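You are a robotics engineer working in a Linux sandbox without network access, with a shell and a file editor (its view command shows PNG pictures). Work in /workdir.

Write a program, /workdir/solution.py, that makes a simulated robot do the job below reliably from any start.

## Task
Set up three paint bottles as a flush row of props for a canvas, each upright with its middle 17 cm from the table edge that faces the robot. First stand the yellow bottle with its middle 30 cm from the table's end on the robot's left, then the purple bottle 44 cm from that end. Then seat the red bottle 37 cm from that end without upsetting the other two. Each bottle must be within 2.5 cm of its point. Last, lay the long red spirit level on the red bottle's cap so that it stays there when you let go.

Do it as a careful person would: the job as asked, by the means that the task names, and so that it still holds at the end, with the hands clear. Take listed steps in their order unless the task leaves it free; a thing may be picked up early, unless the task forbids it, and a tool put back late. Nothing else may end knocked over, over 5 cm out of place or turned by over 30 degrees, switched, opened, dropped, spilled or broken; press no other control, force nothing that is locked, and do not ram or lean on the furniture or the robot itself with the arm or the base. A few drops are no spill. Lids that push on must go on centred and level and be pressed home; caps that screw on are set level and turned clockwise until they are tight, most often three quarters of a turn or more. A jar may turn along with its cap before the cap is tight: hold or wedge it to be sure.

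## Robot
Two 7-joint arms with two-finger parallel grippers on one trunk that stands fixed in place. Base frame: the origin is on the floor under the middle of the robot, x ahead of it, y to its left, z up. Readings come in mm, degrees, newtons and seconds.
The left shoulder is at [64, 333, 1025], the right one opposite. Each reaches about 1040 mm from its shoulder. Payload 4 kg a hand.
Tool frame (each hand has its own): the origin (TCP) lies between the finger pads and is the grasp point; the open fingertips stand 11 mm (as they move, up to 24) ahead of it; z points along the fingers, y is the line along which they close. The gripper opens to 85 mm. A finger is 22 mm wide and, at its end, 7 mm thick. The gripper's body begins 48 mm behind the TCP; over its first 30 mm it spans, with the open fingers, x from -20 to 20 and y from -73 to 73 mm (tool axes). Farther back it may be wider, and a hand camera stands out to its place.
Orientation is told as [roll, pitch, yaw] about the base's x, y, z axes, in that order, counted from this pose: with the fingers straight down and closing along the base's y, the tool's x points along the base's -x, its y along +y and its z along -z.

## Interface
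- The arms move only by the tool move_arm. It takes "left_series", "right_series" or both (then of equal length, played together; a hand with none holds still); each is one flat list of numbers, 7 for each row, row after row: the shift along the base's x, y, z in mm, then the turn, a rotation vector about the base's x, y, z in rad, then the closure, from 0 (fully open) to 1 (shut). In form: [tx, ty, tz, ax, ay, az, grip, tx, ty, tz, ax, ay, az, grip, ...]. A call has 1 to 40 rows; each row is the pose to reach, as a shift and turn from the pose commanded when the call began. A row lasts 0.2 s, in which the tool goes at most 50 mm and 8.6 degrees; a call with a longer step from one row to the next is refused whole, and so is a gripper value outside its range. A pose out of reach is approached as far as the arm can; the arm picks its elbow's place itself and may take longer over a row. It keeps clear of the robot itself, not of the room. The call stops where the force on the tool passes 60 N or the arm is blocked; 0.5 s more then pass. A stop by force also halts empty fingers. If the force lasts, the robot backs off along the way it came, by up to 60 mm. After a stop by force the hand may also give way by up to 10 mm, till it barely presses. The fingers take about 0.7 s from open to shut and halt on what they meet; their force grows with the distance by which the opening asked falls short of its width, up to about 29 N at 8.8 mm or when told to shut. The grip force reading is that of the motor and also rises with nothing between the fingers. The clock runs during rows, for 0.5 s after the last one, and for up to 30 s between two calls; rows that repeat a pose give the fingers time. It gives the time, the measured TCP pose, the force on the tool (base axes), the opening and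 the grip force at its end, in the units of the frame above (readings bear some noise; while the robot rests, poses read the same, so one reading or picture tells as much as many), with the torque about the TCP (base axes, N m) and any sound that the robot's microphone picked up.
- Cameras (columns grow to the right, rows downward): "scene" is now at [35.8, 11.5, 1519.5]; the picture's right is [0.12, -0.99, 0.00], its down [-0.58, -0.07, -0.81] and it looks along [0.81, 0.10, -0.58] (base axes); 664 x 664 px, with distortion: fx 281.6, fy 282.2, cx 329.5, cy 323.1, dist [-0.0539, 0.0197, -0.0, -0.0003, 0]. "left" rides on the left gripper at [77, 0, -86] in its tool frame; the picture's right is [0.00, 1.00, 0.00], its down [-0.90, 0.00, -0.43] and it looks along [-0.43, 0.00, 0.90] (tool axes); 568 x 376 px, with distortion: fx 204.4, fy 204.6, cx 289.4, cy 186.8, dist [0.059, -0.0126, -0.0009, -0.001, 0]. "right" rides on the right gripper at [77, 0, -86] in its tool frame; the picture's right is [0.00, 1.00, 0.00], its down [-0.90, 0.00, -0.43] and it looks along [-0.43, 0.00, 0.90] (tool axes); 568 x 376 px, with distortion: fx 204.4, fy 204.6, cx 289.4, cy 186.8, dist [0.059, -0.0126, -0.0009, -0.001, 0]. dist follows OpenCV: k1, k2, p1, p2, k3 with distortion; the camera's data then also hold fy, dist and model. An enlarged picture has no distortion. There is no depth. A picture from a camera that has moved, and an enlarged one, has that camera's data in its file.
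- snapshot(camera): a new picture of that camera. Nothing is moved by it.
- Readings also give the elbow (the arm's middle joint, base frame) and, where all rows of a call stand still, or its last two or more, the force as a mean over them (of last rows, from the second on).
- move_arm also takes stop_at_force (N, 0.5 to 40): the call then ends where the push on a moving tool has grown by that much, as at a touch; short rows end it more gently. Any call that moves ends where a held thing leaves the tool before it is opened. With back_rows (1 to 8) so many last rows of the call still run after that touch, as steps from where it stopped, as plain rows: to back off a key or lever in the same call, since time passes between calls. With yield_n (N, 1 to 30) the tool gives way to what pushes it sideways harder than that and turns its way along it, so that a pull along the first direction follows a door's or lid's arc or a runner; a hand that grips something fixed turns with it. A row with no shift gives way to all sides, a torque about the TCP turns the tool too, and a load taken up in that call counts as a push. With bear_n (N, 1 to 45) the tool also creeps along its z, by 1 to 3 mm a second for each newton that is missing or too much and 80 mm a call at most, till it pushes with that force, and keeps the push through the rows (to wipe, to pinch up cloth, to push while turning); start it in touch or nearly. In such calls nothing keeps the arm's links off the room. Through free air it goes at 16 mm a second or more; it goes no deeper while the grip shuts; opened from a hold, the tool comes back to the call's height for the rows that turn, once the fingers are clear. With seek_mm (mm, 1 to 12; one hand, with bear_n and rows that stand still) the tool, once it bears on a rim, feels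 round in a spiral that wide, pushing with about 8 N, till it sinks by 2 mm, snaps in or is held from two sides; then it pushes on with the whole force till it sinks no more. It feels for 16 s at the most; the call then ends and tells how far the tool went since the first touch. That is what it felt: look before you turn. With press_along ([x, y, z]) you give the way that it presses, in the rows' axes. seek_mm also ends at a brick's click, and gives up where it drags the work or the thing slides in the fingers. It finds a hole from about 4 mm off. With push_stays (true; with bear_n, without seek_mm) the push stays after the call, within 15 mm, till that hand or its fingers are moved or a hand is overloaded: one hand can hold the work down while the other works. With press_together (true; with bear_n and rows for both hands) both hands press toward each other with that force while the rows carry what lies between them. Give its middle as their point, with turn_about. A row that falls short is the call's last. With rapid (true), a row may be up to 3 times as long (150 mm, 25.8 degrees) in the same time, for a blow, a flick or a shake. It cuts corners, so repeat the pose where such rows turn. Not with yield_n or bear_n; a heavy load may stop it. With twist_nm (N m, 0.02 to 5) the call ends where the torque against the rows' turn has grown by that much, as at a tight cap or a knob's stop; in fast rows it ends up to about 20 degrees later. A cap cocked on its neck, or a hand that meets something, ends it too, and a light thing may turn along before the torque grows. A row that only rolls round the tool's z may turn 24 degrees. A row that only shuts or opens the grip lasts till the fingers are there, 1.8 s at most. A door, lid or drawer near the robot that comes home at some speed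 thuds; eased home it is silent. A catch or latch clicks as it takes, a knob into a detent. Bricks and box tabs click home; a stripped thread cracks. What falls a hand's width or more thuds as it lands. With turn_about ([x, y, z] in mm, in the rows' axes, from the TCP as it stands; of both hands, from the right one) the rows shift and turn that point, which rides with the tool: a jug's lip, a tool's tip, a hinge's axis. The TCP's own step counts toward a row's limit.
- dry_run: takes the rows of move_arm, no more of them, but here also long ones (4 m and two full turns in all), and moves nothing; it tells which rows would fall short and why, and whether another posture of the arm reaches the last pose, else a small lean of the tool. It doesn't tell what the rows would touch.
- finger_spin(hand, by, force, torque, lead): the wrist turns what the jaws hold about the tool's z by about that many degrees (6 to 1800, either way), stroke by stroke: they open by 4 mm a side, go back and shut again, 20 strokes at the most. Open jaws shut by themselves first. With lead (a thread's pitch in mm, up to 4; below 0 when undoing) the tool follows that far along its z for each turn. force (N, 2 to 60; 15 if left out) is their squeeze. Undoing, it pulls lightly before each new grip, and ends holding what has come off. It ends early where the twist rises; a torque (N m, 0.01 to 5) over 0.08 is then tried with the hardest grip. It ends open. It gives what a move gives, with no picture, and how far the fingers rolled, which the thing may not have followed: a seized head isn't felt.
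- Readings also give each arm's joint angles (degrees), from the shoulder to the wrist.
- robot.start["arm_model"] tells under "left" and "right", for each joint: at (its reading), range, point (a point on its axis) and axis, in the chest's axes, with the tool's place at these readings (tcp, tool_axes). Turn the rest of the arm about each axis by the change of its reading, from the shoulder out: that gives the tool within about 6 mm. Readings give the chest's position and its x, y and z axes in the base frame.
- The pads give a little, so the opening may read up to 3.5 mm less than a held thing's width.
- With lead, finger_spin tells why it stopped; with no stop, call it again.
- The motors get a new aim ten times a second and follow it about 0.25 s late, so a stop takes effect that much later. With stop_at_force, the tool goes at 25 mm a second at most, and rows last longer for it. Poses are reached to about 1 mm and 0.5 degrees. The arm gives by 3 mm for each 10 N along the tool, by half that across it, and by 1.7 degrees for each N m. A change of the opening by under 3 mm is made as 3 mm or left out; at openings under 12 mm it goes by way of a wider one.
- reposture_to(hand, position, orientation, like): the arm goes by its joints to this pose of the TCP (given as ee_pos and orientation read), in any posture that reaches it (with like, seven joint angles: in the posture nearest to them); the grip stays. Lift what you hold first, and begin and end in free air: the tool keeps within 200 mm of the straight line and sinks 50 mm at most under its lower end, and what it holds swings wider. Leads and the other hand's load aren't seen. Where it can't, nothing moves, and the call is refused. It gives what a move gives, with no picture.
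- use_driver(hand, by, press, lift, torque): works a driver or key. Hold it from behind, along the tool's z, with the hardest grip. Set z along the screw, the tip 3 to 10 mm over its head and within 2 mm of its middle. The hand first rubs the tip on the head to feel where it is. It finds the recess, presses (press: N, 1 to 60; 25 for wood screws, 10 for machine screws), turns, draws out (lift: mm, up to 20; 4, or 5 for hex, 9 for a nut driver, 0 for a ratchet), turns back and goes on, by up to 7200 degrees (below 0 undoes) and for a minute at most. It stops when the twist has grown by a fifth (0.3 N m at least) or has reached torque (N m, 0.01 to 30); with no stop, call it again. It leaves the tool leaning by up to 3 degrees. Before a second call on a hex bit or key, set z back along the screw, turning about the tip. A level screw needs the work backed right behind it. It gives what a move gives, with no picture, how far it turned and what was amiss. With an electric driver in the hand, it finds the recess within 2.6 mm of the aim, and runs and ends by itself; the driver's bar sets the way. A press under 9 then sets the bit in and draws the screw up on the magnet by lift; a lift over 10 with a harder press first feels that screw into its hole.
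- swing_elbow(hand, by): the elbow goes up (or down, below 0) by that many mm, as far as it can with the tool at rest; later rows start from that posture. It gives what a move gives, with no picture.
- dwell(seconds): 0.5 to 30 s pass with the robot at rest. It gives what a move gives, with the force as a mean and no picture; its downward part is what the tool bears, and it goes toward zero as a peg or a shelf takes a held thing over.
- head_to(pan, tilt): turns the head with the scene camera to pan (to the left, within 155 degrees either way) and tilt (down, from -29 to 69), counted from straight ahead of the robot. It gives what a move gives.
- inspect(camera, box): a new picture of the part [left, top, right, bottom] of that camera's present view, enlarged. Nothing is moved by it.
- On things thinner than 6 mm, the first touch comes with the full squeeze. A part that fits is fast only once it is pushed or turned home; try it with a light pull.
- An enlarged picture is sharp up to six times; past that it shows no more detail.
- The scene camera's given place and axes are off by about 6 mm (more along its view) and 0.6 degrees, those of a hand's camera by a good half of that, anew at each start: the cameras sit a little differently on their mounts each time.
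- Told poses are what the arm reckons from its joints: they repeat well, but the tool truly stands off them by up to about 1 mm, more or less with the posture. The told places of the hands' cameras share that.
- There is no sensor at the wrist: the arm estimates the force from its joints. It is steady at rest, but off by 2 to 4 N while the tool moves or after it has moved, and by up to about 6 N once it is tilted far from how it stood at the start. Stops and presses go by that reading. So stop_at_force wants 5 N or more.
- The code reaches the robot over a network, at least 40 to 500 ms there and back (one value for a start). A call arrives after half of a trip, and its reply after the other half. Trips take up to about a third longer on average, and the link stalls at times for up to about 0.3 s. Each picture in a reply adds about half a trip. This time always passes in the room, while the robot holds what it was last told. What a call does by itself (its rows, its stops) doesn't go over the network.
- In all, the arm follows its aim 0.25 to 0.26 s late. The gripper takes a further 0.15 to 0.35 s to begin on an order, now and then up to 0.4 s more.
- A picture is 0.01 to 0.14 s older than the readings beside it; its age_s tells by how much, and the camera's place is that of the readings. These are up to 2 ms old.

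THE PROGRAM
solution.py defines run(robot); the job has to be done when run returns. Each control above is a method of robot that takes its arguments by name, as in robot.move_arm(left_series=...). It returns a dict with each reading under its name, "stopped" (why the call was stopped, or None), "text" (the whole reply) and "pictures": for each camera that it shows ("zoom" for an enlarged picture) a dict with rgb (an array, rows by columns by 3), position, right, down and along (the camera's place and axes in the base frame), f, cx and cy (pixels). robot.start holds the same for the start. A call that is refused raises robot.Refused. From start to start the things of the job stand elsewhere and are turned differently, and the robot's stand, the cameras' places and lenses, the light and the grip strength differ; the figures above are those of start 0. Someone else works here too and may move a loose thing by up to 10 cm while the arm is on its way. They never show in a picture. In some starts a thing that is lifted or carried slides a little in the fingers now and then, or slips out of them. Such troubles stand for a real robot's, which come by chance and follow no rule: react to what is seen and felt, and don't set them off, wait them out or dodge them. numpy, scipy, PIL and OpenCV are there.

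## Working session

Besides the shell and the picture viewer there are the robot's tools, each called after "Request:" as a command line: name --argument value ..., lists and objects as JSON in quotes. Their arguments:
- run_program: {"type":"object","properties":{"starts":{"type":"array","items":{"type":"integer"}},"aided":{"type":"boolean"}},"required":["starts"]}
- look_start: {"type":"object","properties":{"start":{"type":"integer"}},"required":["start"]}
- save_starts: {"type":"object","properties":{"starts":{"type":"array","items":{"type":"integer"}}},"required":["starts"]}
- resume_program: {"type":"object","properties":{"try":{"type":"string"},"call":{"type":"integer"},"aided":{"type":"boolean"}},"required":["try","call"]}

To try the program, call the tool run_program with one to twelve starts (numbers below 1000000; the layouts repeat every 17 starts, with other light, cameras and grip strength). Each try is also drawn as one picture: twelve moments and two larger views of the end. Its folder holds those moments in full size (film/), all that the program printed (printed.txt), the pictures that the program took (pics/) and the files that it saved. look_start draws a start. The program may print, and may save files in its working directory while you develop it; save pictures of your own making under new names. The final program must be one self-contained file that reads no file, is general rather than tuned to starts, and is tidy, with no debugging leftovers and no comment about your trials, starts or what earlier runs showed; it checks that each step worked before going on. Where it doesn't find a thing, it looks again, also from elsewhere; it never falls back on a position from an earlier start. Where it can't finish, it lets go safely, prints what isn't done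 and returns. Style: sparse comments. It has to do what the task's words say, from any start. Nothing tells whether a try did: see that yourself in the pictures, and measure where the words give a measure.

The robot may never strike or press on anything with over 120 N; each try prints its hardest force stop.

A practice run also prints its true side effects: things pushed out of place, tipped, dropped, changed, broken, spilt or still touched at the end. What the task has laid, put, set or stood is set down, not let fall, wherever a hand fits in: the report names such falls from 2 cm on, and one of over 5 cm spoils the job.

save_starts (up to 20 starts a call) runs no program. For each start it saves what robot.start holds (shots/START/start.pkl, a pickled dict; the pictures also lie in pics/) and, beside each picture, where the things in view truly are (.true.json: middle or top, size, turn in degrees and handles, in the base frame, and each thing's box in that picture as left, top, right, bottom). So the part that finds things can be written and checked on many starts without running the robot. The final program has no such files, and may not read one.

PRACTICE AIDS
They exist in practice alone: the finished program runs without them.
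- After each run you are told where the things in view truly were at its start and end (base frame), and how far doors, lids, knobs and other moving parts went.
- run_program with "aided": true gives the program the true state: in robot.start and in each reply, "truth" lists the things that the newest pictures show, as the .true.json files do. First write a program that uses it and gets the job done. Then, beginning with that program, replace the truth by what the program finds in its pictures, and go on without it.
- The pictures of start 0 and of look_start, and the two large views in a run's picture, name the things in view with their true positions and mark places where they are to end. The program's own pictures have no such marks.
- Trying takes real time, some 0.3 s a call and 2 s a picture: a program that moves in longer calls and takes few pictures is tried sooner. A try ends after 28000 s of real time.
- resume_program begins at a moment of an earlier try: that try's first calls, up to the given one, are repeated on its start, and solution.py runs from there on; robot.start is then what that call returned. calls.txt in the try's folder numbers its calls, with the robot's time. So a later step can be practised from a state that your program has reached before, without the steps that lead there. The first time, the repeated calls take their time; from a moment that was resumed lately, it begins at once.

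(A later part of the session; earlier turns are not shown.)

View /workdir/runs/002_start0/film.png

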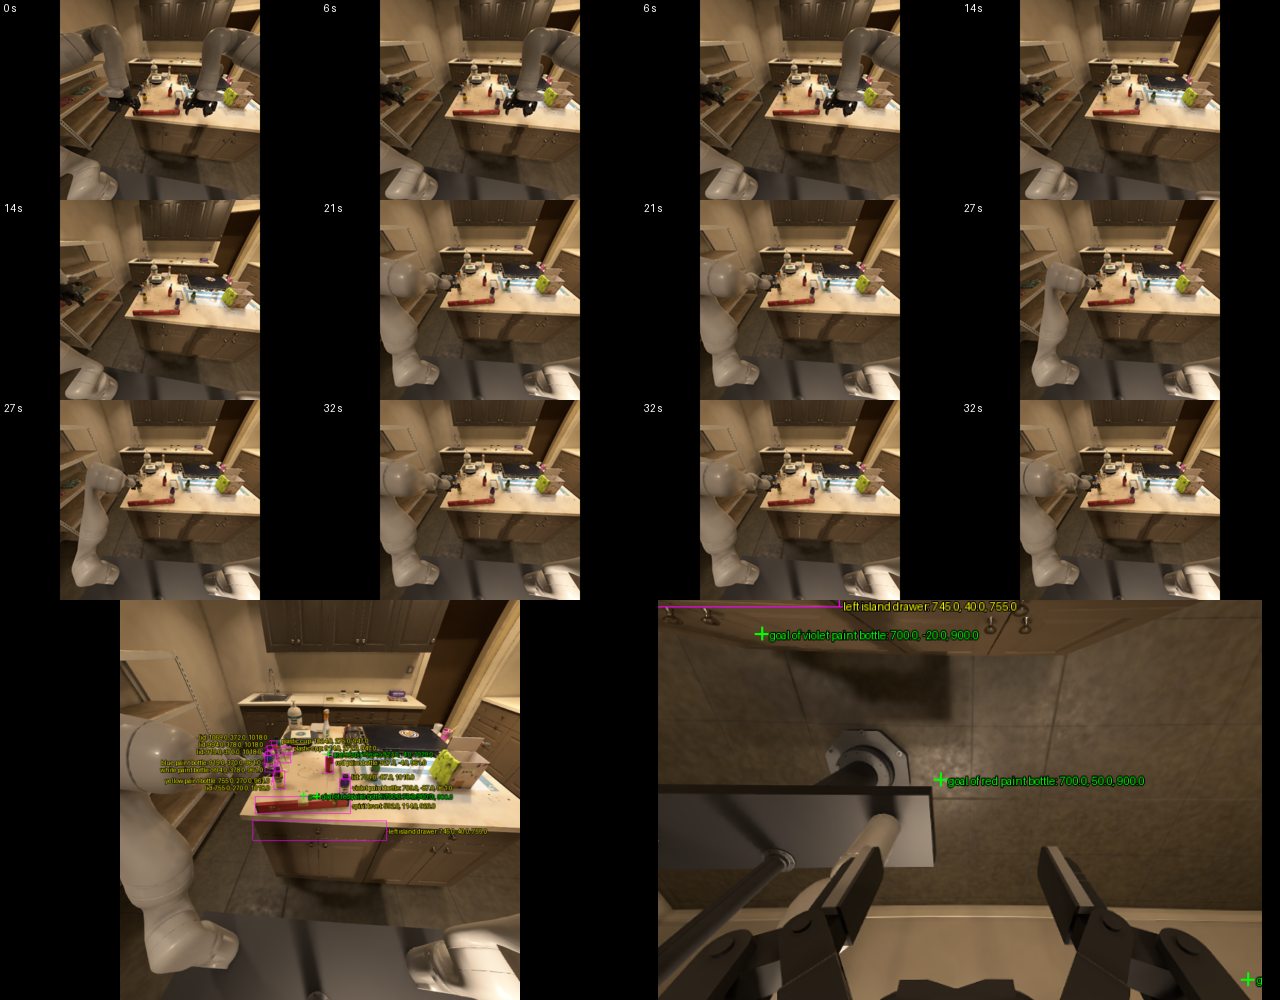

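```bash
cd /workdir; python3 -c "
from PIL import Image
p='runs/002_start0/pics/'
im=Image.new('RGB',(664*2+568,664))
im.paste(Image.open(p+'010_zoom.png'),(0,0));im.paste(Image.open(p+'019_zoom.png'),(664,0));im.paste(Image.open(p+'014_zoom.png'),(1328,0))
im.save('v/a.png')"; sed -n 70,100p runs/002_start0/printed.txt | cut -c1-200 | head -30
```

```text
left_finger_force: 26.5
left_joint angles: [32.9, 35.1, 47.7, 98.0, -90.3, 30.0, 81.4]
left_elbow: [269.9, 203.0, 1367.1]
right_ee_pos: [330.4, -560.0, 1199.9]
right_orientation: [-0.1, -0.1, -179.7]
right_ft_force: [0.1, -1.4, 1.3]
right_mean force: [-0.03, -1.32, 1.16]
right_moment: [0.22, -0.04, 0.06]
right_gripper_width: 85.3
right_finger_force: 0.1
right_joint angles: [92.5, -8.5, 126.4, 72.6, 7.0, 102.4, 36.0]
right_elbow: [78.0, -385.8, 1441.8]
left joints allow a turn about the tool's z of: [90.0, -250.0]
chest position: [0.1, -0.2, 1024.8]
chest axes: [[1.0, 0.0, -0.0001], [0.0, 1.0, 0.0], [0.0001, 0.0, 1.0]]
head pan, tilt: [3.0, 41.9]
{'stopped': "stopped in row 1 (left hand): the force on the tool changed by as much as was asked; the commanded pose now lies on the row's line, as far along as the tool got", 'clock': 29.4, 'left_ee_
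clock: 29.4
left_ee_pos: [753.9, 270.1, 981.1]
left_orientation: [0.1, 50.2, 170.0]
left_ft_force: [0.2, -2.3, 0.6]
left_moment: [0.15, 0.05, 0.23]
left_gripper_width: 46.7
left_finger_force: 26.6
left_joint angles: [31.5, 37.4, 45.6, 100.0, -99.0, 29.6, 89.8]
left_elbow: [284.8, 200.9, 1356.1]
right_ee_pos: [330.3, -560.0, 1199.9]
right_orientation: [-0.1, -0.1, -179.7]
right_ft_force: [-0.4, -1.1, 0.5]
right_moment: [0.14, -0.09, 0.06]
```

View /workdir/v/a.png

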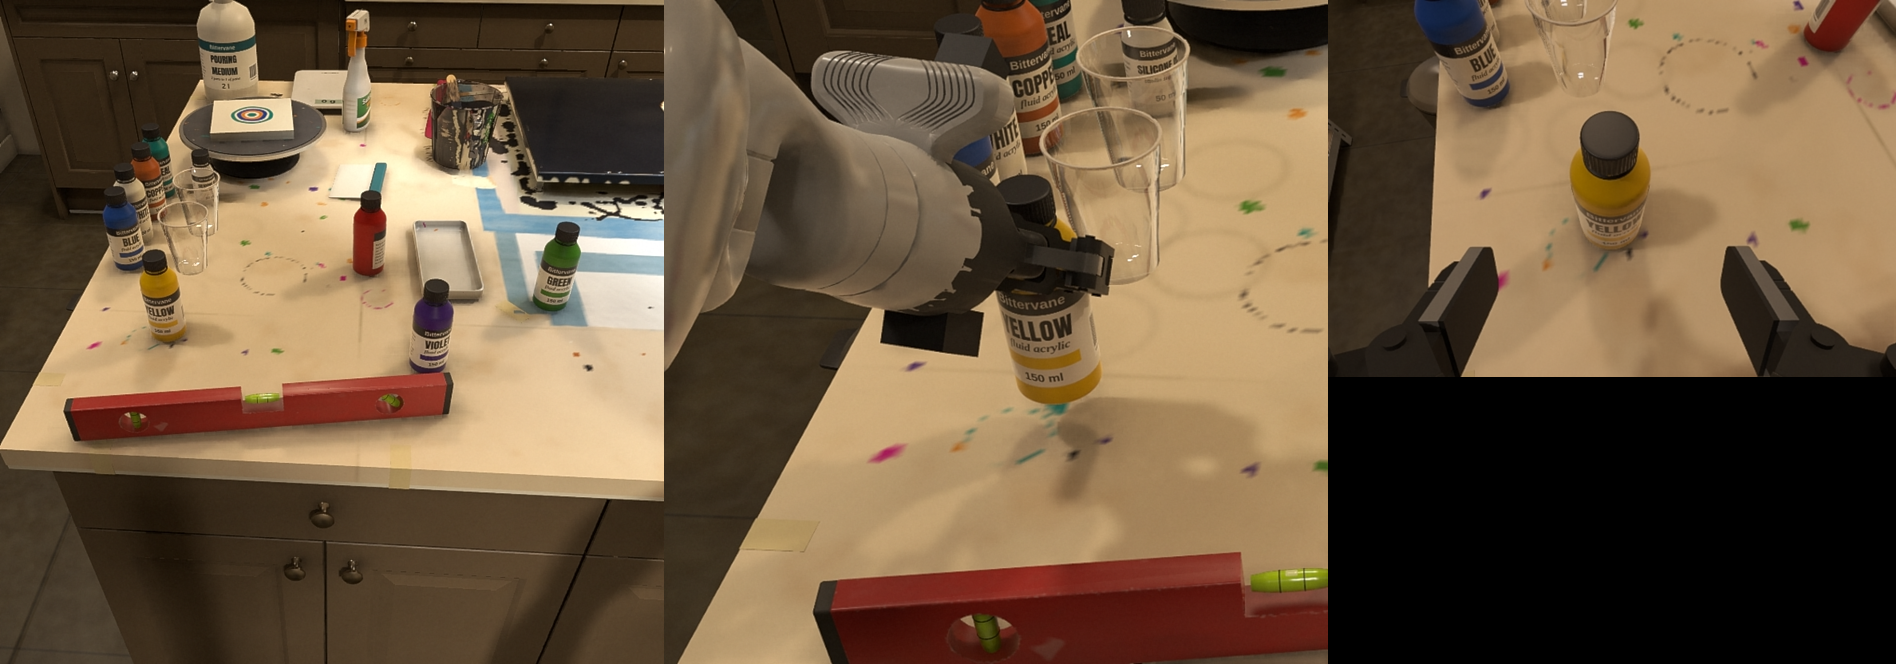

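```bash
cd /workdir; cat > devlib.py <<'EOF'
import numpy as np, time
from scipy.spatial.transform import Rotation as Rot
R0=np.diag([-1.,1,-1])
def pose(r,h):
    return np.array(r[h+'_ee_pos'],float), Rot.from_euler('xyz',r[h+'_orientation'],degrees=True).as_matrix()@R0
def euler(R):
    return [float(v) for v in Rot.from_matrix(R@R0).as_euler('xyz',degrees=True)]
def tool(head,pitch):
    a,t=np.radians([head,pitch])
    z=np.array([np.cos(a)*np.cos(t),np.sin(a)*np.cos(t),-np.sin(t)])
    y=np.array([np.sin(a),-np.cos(a),0])
    return np.column_stack([np.cross(y,z),y,z])
def rows(r,h,p,R,g,n=None):
    p0,Q=pose(r,h)
    d=np.array(p)-p0; w=Rot.from_matrix(R@Q.T).as_rotvec()
    n=n or int(max(1,np.ceil(np.linalg.norm(d)/40),np.ceil(np.degrees(np.linalg.norm(w))/8)))
    return [float(v) for k in range(1,n+1) for v in [*(d*k/n),*(w*k/n),g]]
def show(r,h):
    print(r['clock'],r['stopped'],r[h+'_ee_pos'],r[h+'_orientation'],r[h+'_joint angles'],r[h+'_gripper_width'],r[h+'_ft_force'])
EOF
cp devlib.py solution.py; cat >> solution.py <<'EOF'
def run(robot):
    r=robot.start
    for h,s in (('left',1),('right',-1)):
        r=robot.reposture_to(hand=h,position=[480,s*600,1200],orientation=euler(tool(s*20,65)),like=[-30,15,0,85,0,55,90]); show(r,h)
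    r=robot.head_to(pan=0,tilt=35)
    robot.snapshot(camera='scene')
    # side view of the left hand
    r=robot.move_arm(left_series=rows(r,'left',[550,-60,1250],tool(-90,20),0)); show(r,'left')
    robot.inspect(camera='scene',box=[130,160,430,400])
    r=robot.move_arm(left_series=[0,0,0,0,0,0,1]); show(r,'left')
    robot.inspect(camera='scene',box=[130,160,430,400])
    R=tool(-90,0)@Rot.from_euler('z',-65,degrees=True).as_matrix()
    for g in (0,0.42,0.65,1):
        r=robot.move_arm(left_series=rows(r,'left',[550,-60,1250],R,g)+[]); r=robot.move_arm(left_series=[0,0,0,0,0,0,g]); show(r,'left')
        robot.inspect(camera='scene',box=[230,210,390,370])
    r=robot.move_arm(left_series=rows(r,'left',[550,100,1250],tool(-45,40),0)); show(r,'left')
    T={t['name']:t for t in robot.start['truth']}
    c=np.array(T['red paint bottle']['centre'])
    R=tool(-20,15)
    r=robot.move_arm(left_series=rows(r,'left',c+[0,0,45]-R[:,2]*170,R,0)); show(r,'left')
    robot.snapshot(camera='left')
    robot.inspect(camera='left',box=[220,100,360,230])
    c=np.array(T['spirit level']['centre'])
    R=tool(-81,60)
    r=robot.move_arm(left_series=rows(r,'left',c+[0,0,250],R,0)); show(r,'left')
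    robot.snapshot(camera='left')
    r=robot.move_arm(left_series=rows(r,'left',c+[0,0,110],R,0)); show(r,'left')
    robot.snapshot(camera='left')
    r=robot.move_arm(left_series=rows(r,'left',c+[0,0,9],R,0.5)); show(r,'left')
    r=robot.move_arm(left_series=[0,0,0,0,0,0,1]); show(r,'left')
    robot.snapshot(camera='left')
    r=robot.move_arm(left_series=rows(r,'left',c+[0,0,180],R,1)); show(r,'left')
    robot.snapshot(camera='left')
    robot.inspect(camera='scene',box=[150,230,420,420])
    r=robot.move_arm(left_series=rows(r,'left',c+[0,0,20],R,1)); show(r,'left')
    r=robot.move_arm(left_series=[0,0,-20,0,0,0,1],stop_at_force=6); show(r,'left')
    r=robot.move_arm(left_series=[0,0,0,0,0,0,0.5]); show(r,'left')
    r=robot.move_arm(left_series=rows(r,'left',c+[0,0,180],R,0.5)); show(r,'left')
EOF
```

```text
(no output)
```

Request:
run_program --starts '[0]' --aided true

```text
start 0: the program ran to its end; ended at 60 s after 38 calls; force stops 0; side effects: none; picture: runs/003_start0/film.png
truly, at the start (base frame, mm): yellow paint bottle middle [754.0, 270.0, 961.0], turned -90.0 degrees; island front edge top [655.0, -310.0, 900.0], turned -90.0 degrees; violet paint bottle middle [709.0, -87.0, 961.0], turned -67.0 degrees; red paint bottle middle [927.0, -4.0, 961.0], turned 61.0 degrees; spirit level middle [592.0, 114.0, 926.0], turned 99.0 degrees; lid middle [927.0, -4.0, 1018.0], turned 61.0 degrees; lid middle [709.0, -87.0, 1018.0], turned -67.0 degrees
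truly, at the end (base frame, mm): yellow paint bottle middle [754.0, 270.0, 961.0], turned -90.0 degrees; island front edge top [655.0, -310.0, 900.0], turned -90.0 degrees; violet paint bottle middle [709.0, -87.0, 961.0], turned -67.0 degrees; red paint bottle middle [927.0, -4.0, 961.0], turned 61.0 degrees; spirit level middle [592.0, 113.0, 926.0], turned 100.0 degrees; lid middle [927.0, -4.0, 1018.0], turned 61.0 degrees; lid middle [754.0, 270.0, 1018.0], turned -90.0 degrees; lid middle [709.0, -87.0, 1018.0], turned -67.0 degrees; left island drawer middle [745.0, 40.0, 755.0], slid to 0.0 (shut 0.0, open 400.0); lid middle [919.0, 370.0, 1018.0], turned -47.0 degrees; green rag middle [864.0, -654.0, 1007.0], its own corners [[952.0, -640.0, 911.0], [772.0, -657.0, 922.0], [789.0, -658.0, 962.0], [918.0, -683.0, 988.0]], 10% lying open; blue paint bottle middle [919.0, 370.0, 961.0], turned -47.0 degrees
truly, parts that move: left island drawer slides from 0 (shut) to 400 (open) mm: 0 at the start, 0 to 0 on the way, 0 at the end
7.0 None [479.7, 600.1, 1200.4] [0.0, 25.1, -160.0] [10.0, 11.3, 61.2, 76.1, -22.3, 76.3, 29.8] 85.3 [0.6, -0.7, 0.3]
13.7 None [479.8, -600.8, 1200.0] [0.0, 24.9, 159.9] [8.0, 11.2, 58.6, 75.7, -21.6, 76.4, 29.2] 85.3 [-1.9, 1.2, 0.2]
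19.3 None [550.3, -60.0, 1249.6] [-0.3, 69.6, 89.5] [29.6, 28.4, 31.4, 71.8, -84.1, 88.3, 96.2] 85.3 [1.3, -1.6, -1.0]
21.7 None [550.2, -60.1, 1249.7] [0.0, 69.8, 89.8] [29.7, 28.3, 31.4, 72.1, -84.2, 88.1, 96.3] 0.0 [0.8, -1.9, -1.1]
25.3 None [549.8, -59.4, 1250.2] [89.8, 24.9, -180.0] [23.4, 31.2, 22.7, 86.1, -101.9, 91.4, 49.6] 85.3 [0.4, -2.2, -0.4]
27.9 None [550.0, -60.2, 1249.9] [89.8, 24.9, -180.0] [23.5, 31.2, 22.7, 86.1, -101.9, 91.3, 49.6] 49.3 [0.8, -1.1, -0.4]
30.4 None [550.0, -60.2, 1249.8] [90.4, 24.9, -179.8] [23.4, 31.4, 22.5, 86.3, -102.4, 91.5, 50.1] 29.3 [1.0, -1.8, -0.3]
33.1 None [550.0, -60.2, 1249.9] [89.8, 25.4, -180.0] [23.5, 31.2, 22.6, 86.1, -101.9, 91.3, 50.1] 0.0 [0.9, -1.7, -0.7]
36.0 None [550.5, 100.8, 1250.0] [0.3, 49.8, 135.2] [44.0, 1.4, 34.9, 88.1, -35.3, 52.6, 47.6] 84.7 [0.9, -2.4, 0.8]
39.2 None [772.2, 52.2, 1051.2] [-0.1, 75.3, 159.6] [58.4, 50.4, 61.4, 102.0, -152.3, 41.9, 118.1] 84.7 [1.6, -1.8, 0.6]
43.6 None [592.5, 112.8, 1174.1] [-0.2, 29.7, 99.2] [28.6, 31.6, 45.6, 54.0, -52.6, 99.2, 82.7] 84.7 [1.4, -0.4, -0.2]
46.1 None [592.3, 114.7, 1037.1] [0.1, 30.0, 99.1] [33.0, 34.5, 46.3, 77.0, -54.9, 82.3, 99.0] 84.7 [1.7, -0.6, -1.4]
48.1 None [591.7, 114.3, 935.1] [-0.1, 30.1, 98.8] [32.2, 40.3, 43.3, 87.5, -61.0, 71.8, 110.6] 42.9 [1.7, -0.5, 0.4]
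49.8 None [592.0, 114.4, 935.4] [-0.1, 30.1, 98.9] [32.2, 40.3, 43.3, 87.4, -61.0, 71.8, 110.5] 22.0 [2.3, -0.9, 0.7]
51.9 None [591.9, 113.7, 1105.1] [0.0, 30.1, 98.8] [32.2, 32.3, 47.5, 67.4, -53.2, 90.5, 91.9] 22.0 [0.5, -0.2, -3.3]
54.0 None [591.2, 113.7, 945.9] [-0.1, 30.2, 98.8] [32.6, 39.5, 43.9, 86.7, -60.4, 72.8, 109.5] 22.0 [1.2, -1.5, -4.6]
55.6 stopped in row 1 (left hand): the force on the tool changed by as much as was asked; the commanded pose now lies on the row's line, as far along as the tool got [592.1, 114.4, 935.5] [-0.1, 30.1, 99.3] [32.2, 40.1, 43.1, 87.6, -61.0, 71.4, 110.2] 22.0 [0.1, -1.1, -2.8]
57.0 None [592.2, 113.4, 935.5] [-0.1, 30.1, 99.3] [32.3, 40.1, 43.1, 87.6, -61.0, 71.4, 110.1] 42.3 [0.9, -1.1, -0.8]
59.5 None [591.5, 114.4, 1105.4] [0.1, 30.0, 99.0] [31.6, 32.1, 46.4, 67.3, -52.6, 90.3, 91.5] 42.3 [1.1, 0.6, -0.4]
```

```bash
cd /workdir; ls runs/003_start0/pics/*.png; cat > ov.py <<'EOF'
import json,numpy as np,cv2
def load(p):
    d=json.load(open(p+'.json')); d['rgb']=cv2.imread(p+'.png')[:,:,::-1].copy(); return d
def proj(c,P):
    P=np.atleast_2d(P)-c['position']
    z=P@np.array(c['along']); x=P@np.array(c['right'])/z; y=P@np.array(c['down'])/z
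    if 'dist' in c:
        k1,k2,p1,p2,k3=c['dist']; r=x*x+y*y; s=1+k1*r+k2*r*r+k3*r**3
        x,y=x*s+2*p1*x*y+p2*(r+2*x*x), y*s+p1*(r+2*y*y)+2*p2*x*y
    return np.stack([c['f']*x+c['cx'],c.get('fy',c['f'])*y+c['cy']],-1)
def mont(ims,cols,path):
    h=max(i.shape[0] for i in ims); w=max(i.shape[1] for i in ims)
    n=(len(ims)+cols-1)//cols
    M=np.zeros((h*n,w*cols,3),np.uint8)
    for k,i in enumerate(ims): M[h*(k//cols):h*(k//cols)+i.shape[0],w*(k%cols):w*(k%cols)+i.shape[1]]=i
    cv2.imwrite(path,M[:,:,::-1],[cv2.IMWRITE_JPEG_QUALITY,90])
EOF
python3 -c "
from ov import *; from devlib import *
import glob
fs=sorted(glob.glob('runs/003_start0/pics/*.png'))[3:]
ims=[]
for k,f in enumerate(fs[1:7]):
    c=load(f[:-4]); im=cv2.convertScaleAbs(c['rgb'],alpha=1.8)
    p=np.array([550,-60,1250.])
    R=tool(-90,20) if k<2 else tool(-90,0)@Rot.from_euler('z',-65,degrees=True).as_matrix()
    ax=0 if k<2 else 1
    for a in range(-100,101,20):
        u=proj(c,[p+R[:,ax]*a+R[:,2]*z for z in (-240,40)]).astype(int); cv2.line(im,tuple(u[0]),tuple(u[1]),(0,255,0) if a else (255,0,0),1)
    for z in range(-240,41,20):
        u=proj(c,[p+R[:,ax]*a+R[:,2]*z for a in (-100,100)]).astype(int); cv2.line(im,tuple(u[0]),tuple(u[1]),(0,255,0) if z%100 else (255,0,0),1)
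    ims.append(im)
mont([ims[0],ims[2],ims[3],ims[5]],2,'v/a.jpg')
mont([load(f[:-4])['rgb'] for f in fs[7:13]],3,'v/b.jpg')
"
```

```text
runs/003_start0/pics/000_left.png
runs/003_start0/pics/000_right.png
runs/003_start0/pics/000_scene.png
runs/003_start0/pics/006_scene.png
runs/003_start0/pics/008_zoom.png
runs/003_start0/pics/011_zoom.png
runs/003_start0/pics/014_zoom.png
runs/003_start0/pics/018_zoom.png
runs/003_start0/pics/021_zoom.png
runs/003_start0/pics/025_zoom.png
runs/003_start0/pics/029_left.png
runs/003_start0/pics/030_zoom.png
runs/003_start0/pics/032_left.png
runs/003_start0/pics/035_left.png
runs/003_start0/pics/038_left.png
runs/003_start0/pics/041_left.png
runs/003_start0/pics/042_zoom.png
```

View /workdir/v/a.jpg

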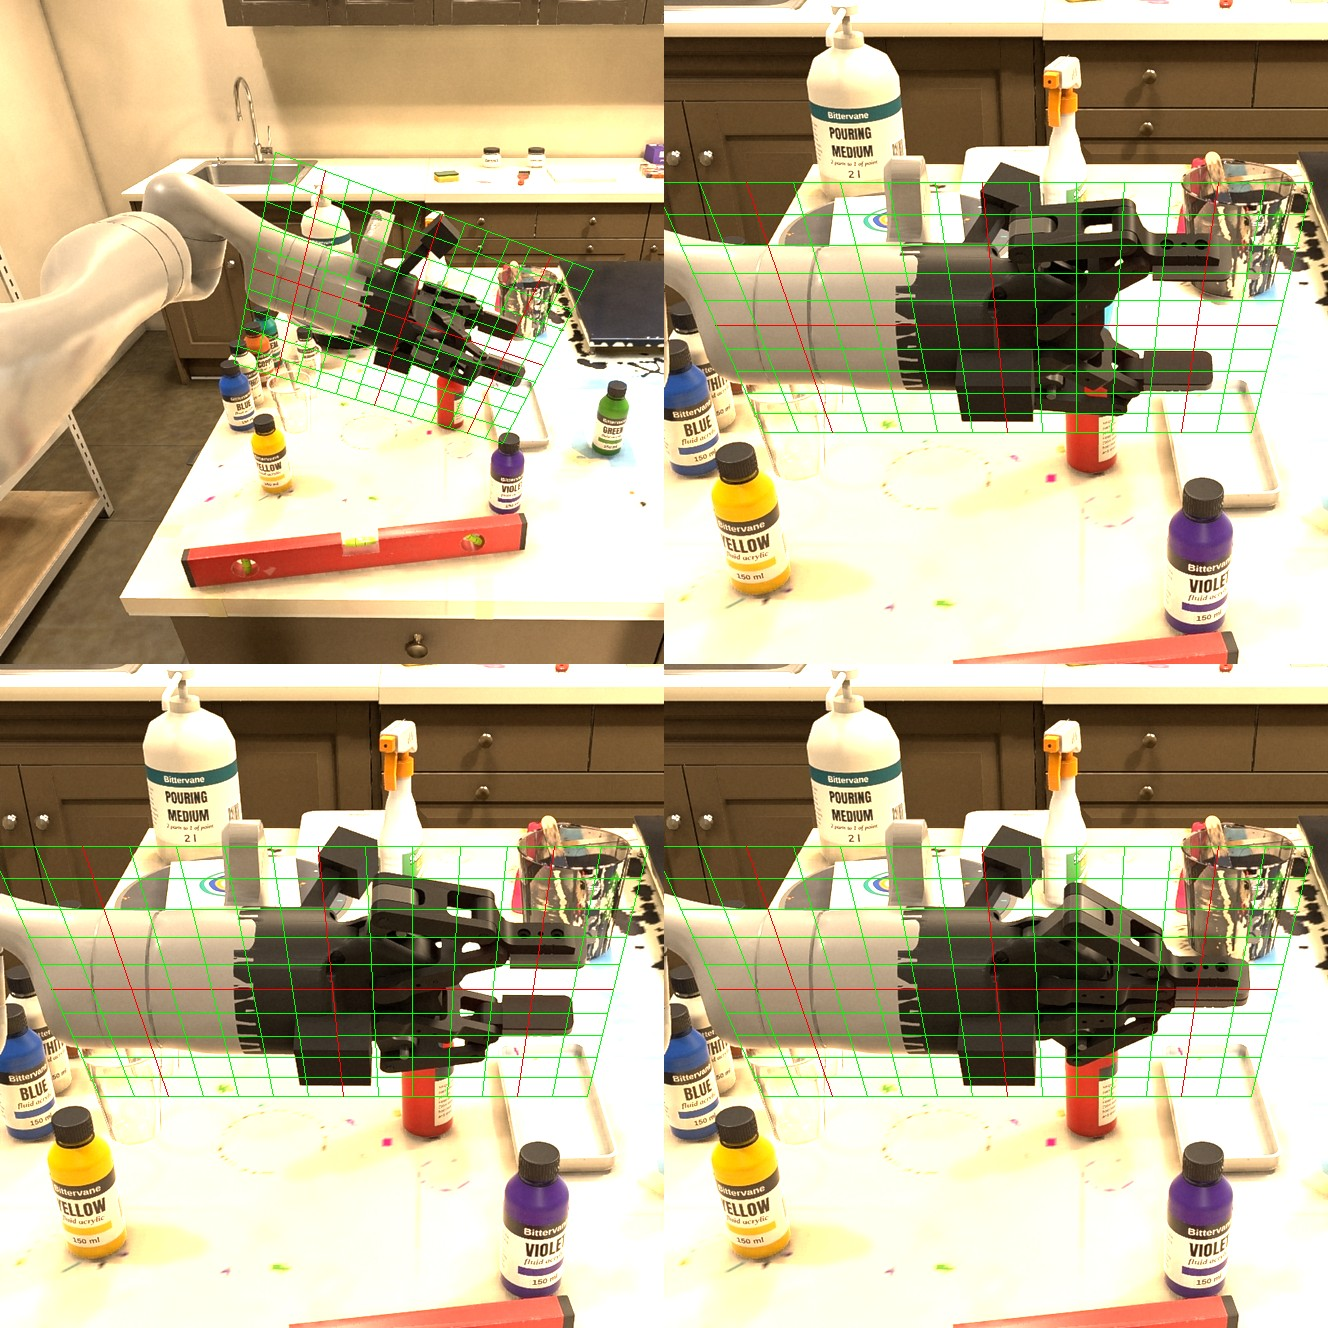

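View /workdir/v/b.jpg

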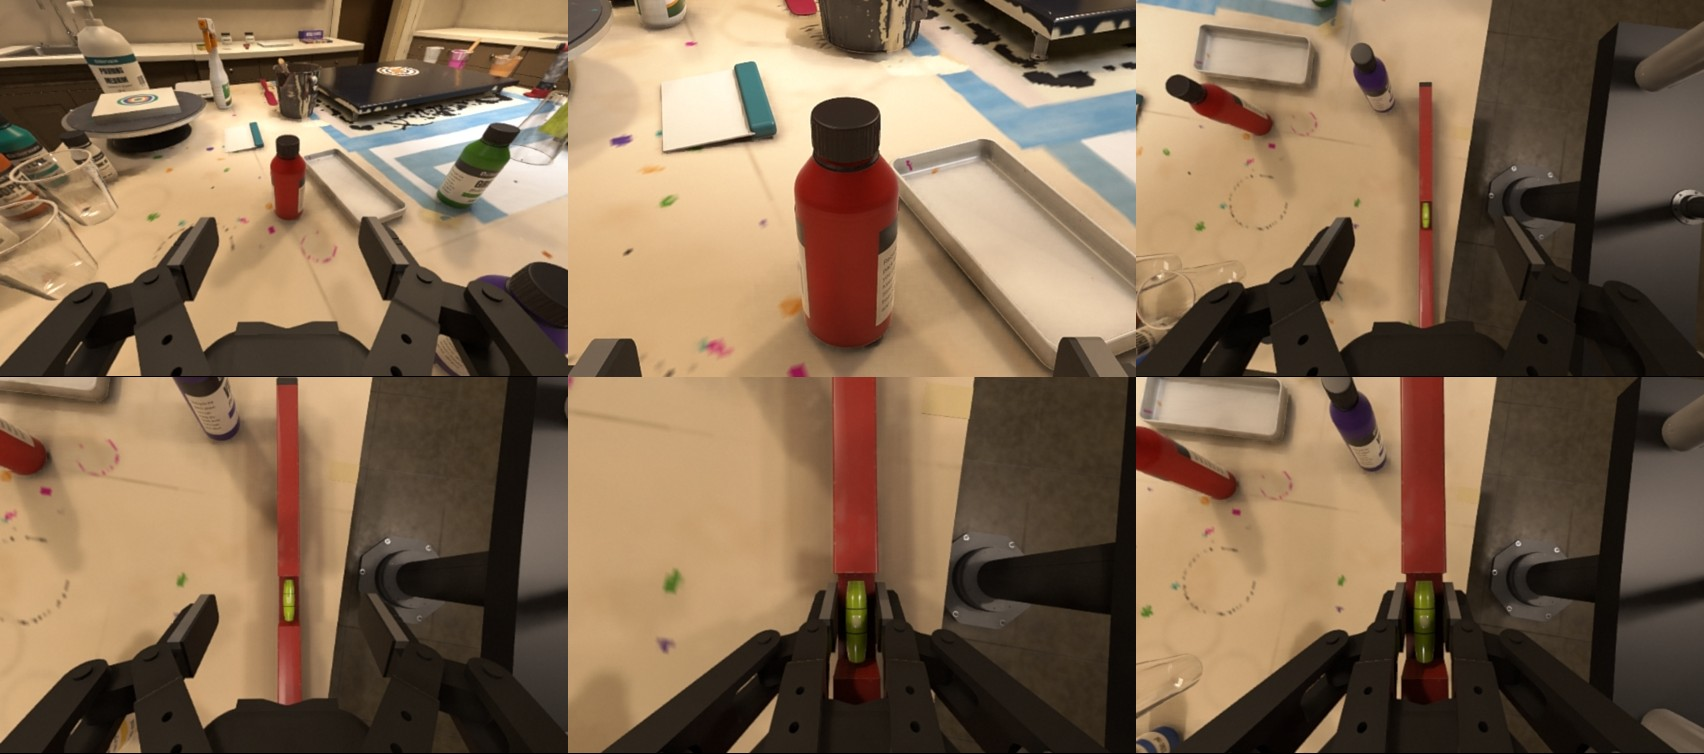

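```bash
cd /workdir; python3 -c "
from ov import *; from devlib import *
P='runs/003_start0/pics/'
def up(c,k,box):
    im=cv2.resize(c['rgb'][box[1]:box[3],box[0]:box[2]],None,fx=k,fy=k,interpolation=cv2.INTER_CUBIC)
    return im,lambda X:np.round((proj(c,X)-box[:2]+0.5)*k-0.5).astype(np.int32)
c=load(P+'030_zoom'); im,f=up(c,2.6,[200,85,360,360]); im=cv2.convertScaleAbs(im,alpha=1.4)
t=np.linspace(0,2*np.pi,60)
for h,r in [(0,24.5),(8,24.5),(80,24.5),(92,24.5),(106,14),(110,15),(126,15)]:
    for u in f(np.stack([927+r*np.cos(t),-4+r*np.sin(t),900+h+0*t],1)): cv2.circle(im,tuple(u),1,(0,255,0),-1)
ims=[im]
c=load(P+'035_left'); im,f=up(c,4,[230,150,350,300])
a=np.radians(99); d=np.array([np.cos(a),np.sin(a),0]); n=np.array([-d[1],d[0],0]); o=np.array([592,114,900])
for s in (-25,0,25):
    u=f([o+d*s+n*w+[0,0,52] for w in (-11,11)]); cv2.line(im,tuple(u[0]),tuple(u[1]),(0,255,255),1)
ims.append(im)
c=load(P+'008_zoom'); im,f=up(c,6,[300,500,420,610])
for s in (-25,0,25):
    u=f([o+d*s+n*11+[0,0,z] for z in (0,52)]); cv2.line(im,tuple(u[0]),tuple(u[1]),(0,255,255),1)
for z in (0,30,52):
    u=f([o+d*s+n*11+[0,0,z] for s in (-50,50)]); cv2.line(im,tuple(u[0]),tuple(u[1]),(0,255,255),1)
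ims.append(im)
H=max(i.shape[0] for i in ims)
cv2.imwrite('v/a.jpg',np.hstack([np.pad(i,((0,H-i.shape[0]),(0,0),(0,0))) for i in ims])[:,:,::-1])
# under-wrist box corners from the rolled view
c=load(P+'021_zoom')
R=tool(-90,0)@Rot.from_euler('z',-65,degrees=True).as_matrix(); p=np.array([550,-60,1250.])
print(R.T@(c['position']-p))
for x in (-35,-50,-60,-70):
  for y in (-30,-20,20,30): print(x,y,proj(c,[p+R@[x,y,z] for z in (-122,-85)]).round().tolist())
"
```

```text
[-350.70828573  462.00168649  -60.        ]
-35 -30 [[290.0, 418.0], [364.0, 418.0]]
-35 -20 [[289.0, 407.0], [363.0, 407.0]]
-35 20 [[281.0, 360.0], [360.0, 360.0]]
-35 30 [[278.0, 347.0], [359.0, 347.0]]
-50 -30 [[289.0, 443.0], [363.0, 443.0]]
-50 -20 [[287.0, 432.0], [362.0, 432.0]]
-50 20 [[279.0, 386.0], [359.0, 386.0]]
-50 30 [[277.0, 374.0], [358.0, 374.0]]
-60 -30 [[288.0, 460.0], [362.0, 460.0]]
-60 -20 [[286.0, 450.0], [362.0, 450.0]]
-60 20 [[277.0, 404.0], [358.0, 404.0]]
-60 30 [[275.0, 392.0], [357.0, 392.0]]
-70 -30 [[287.0, 478.0], [362.0, 478.0]]
-70 -20 [[285.0, 467.0], [361.0, 467.0]]
-70 20 [[276.0, 423.0], [358.0, 423.0]]
-70 30 [[274.0, 411.0], [357.0, 411.0]]
```

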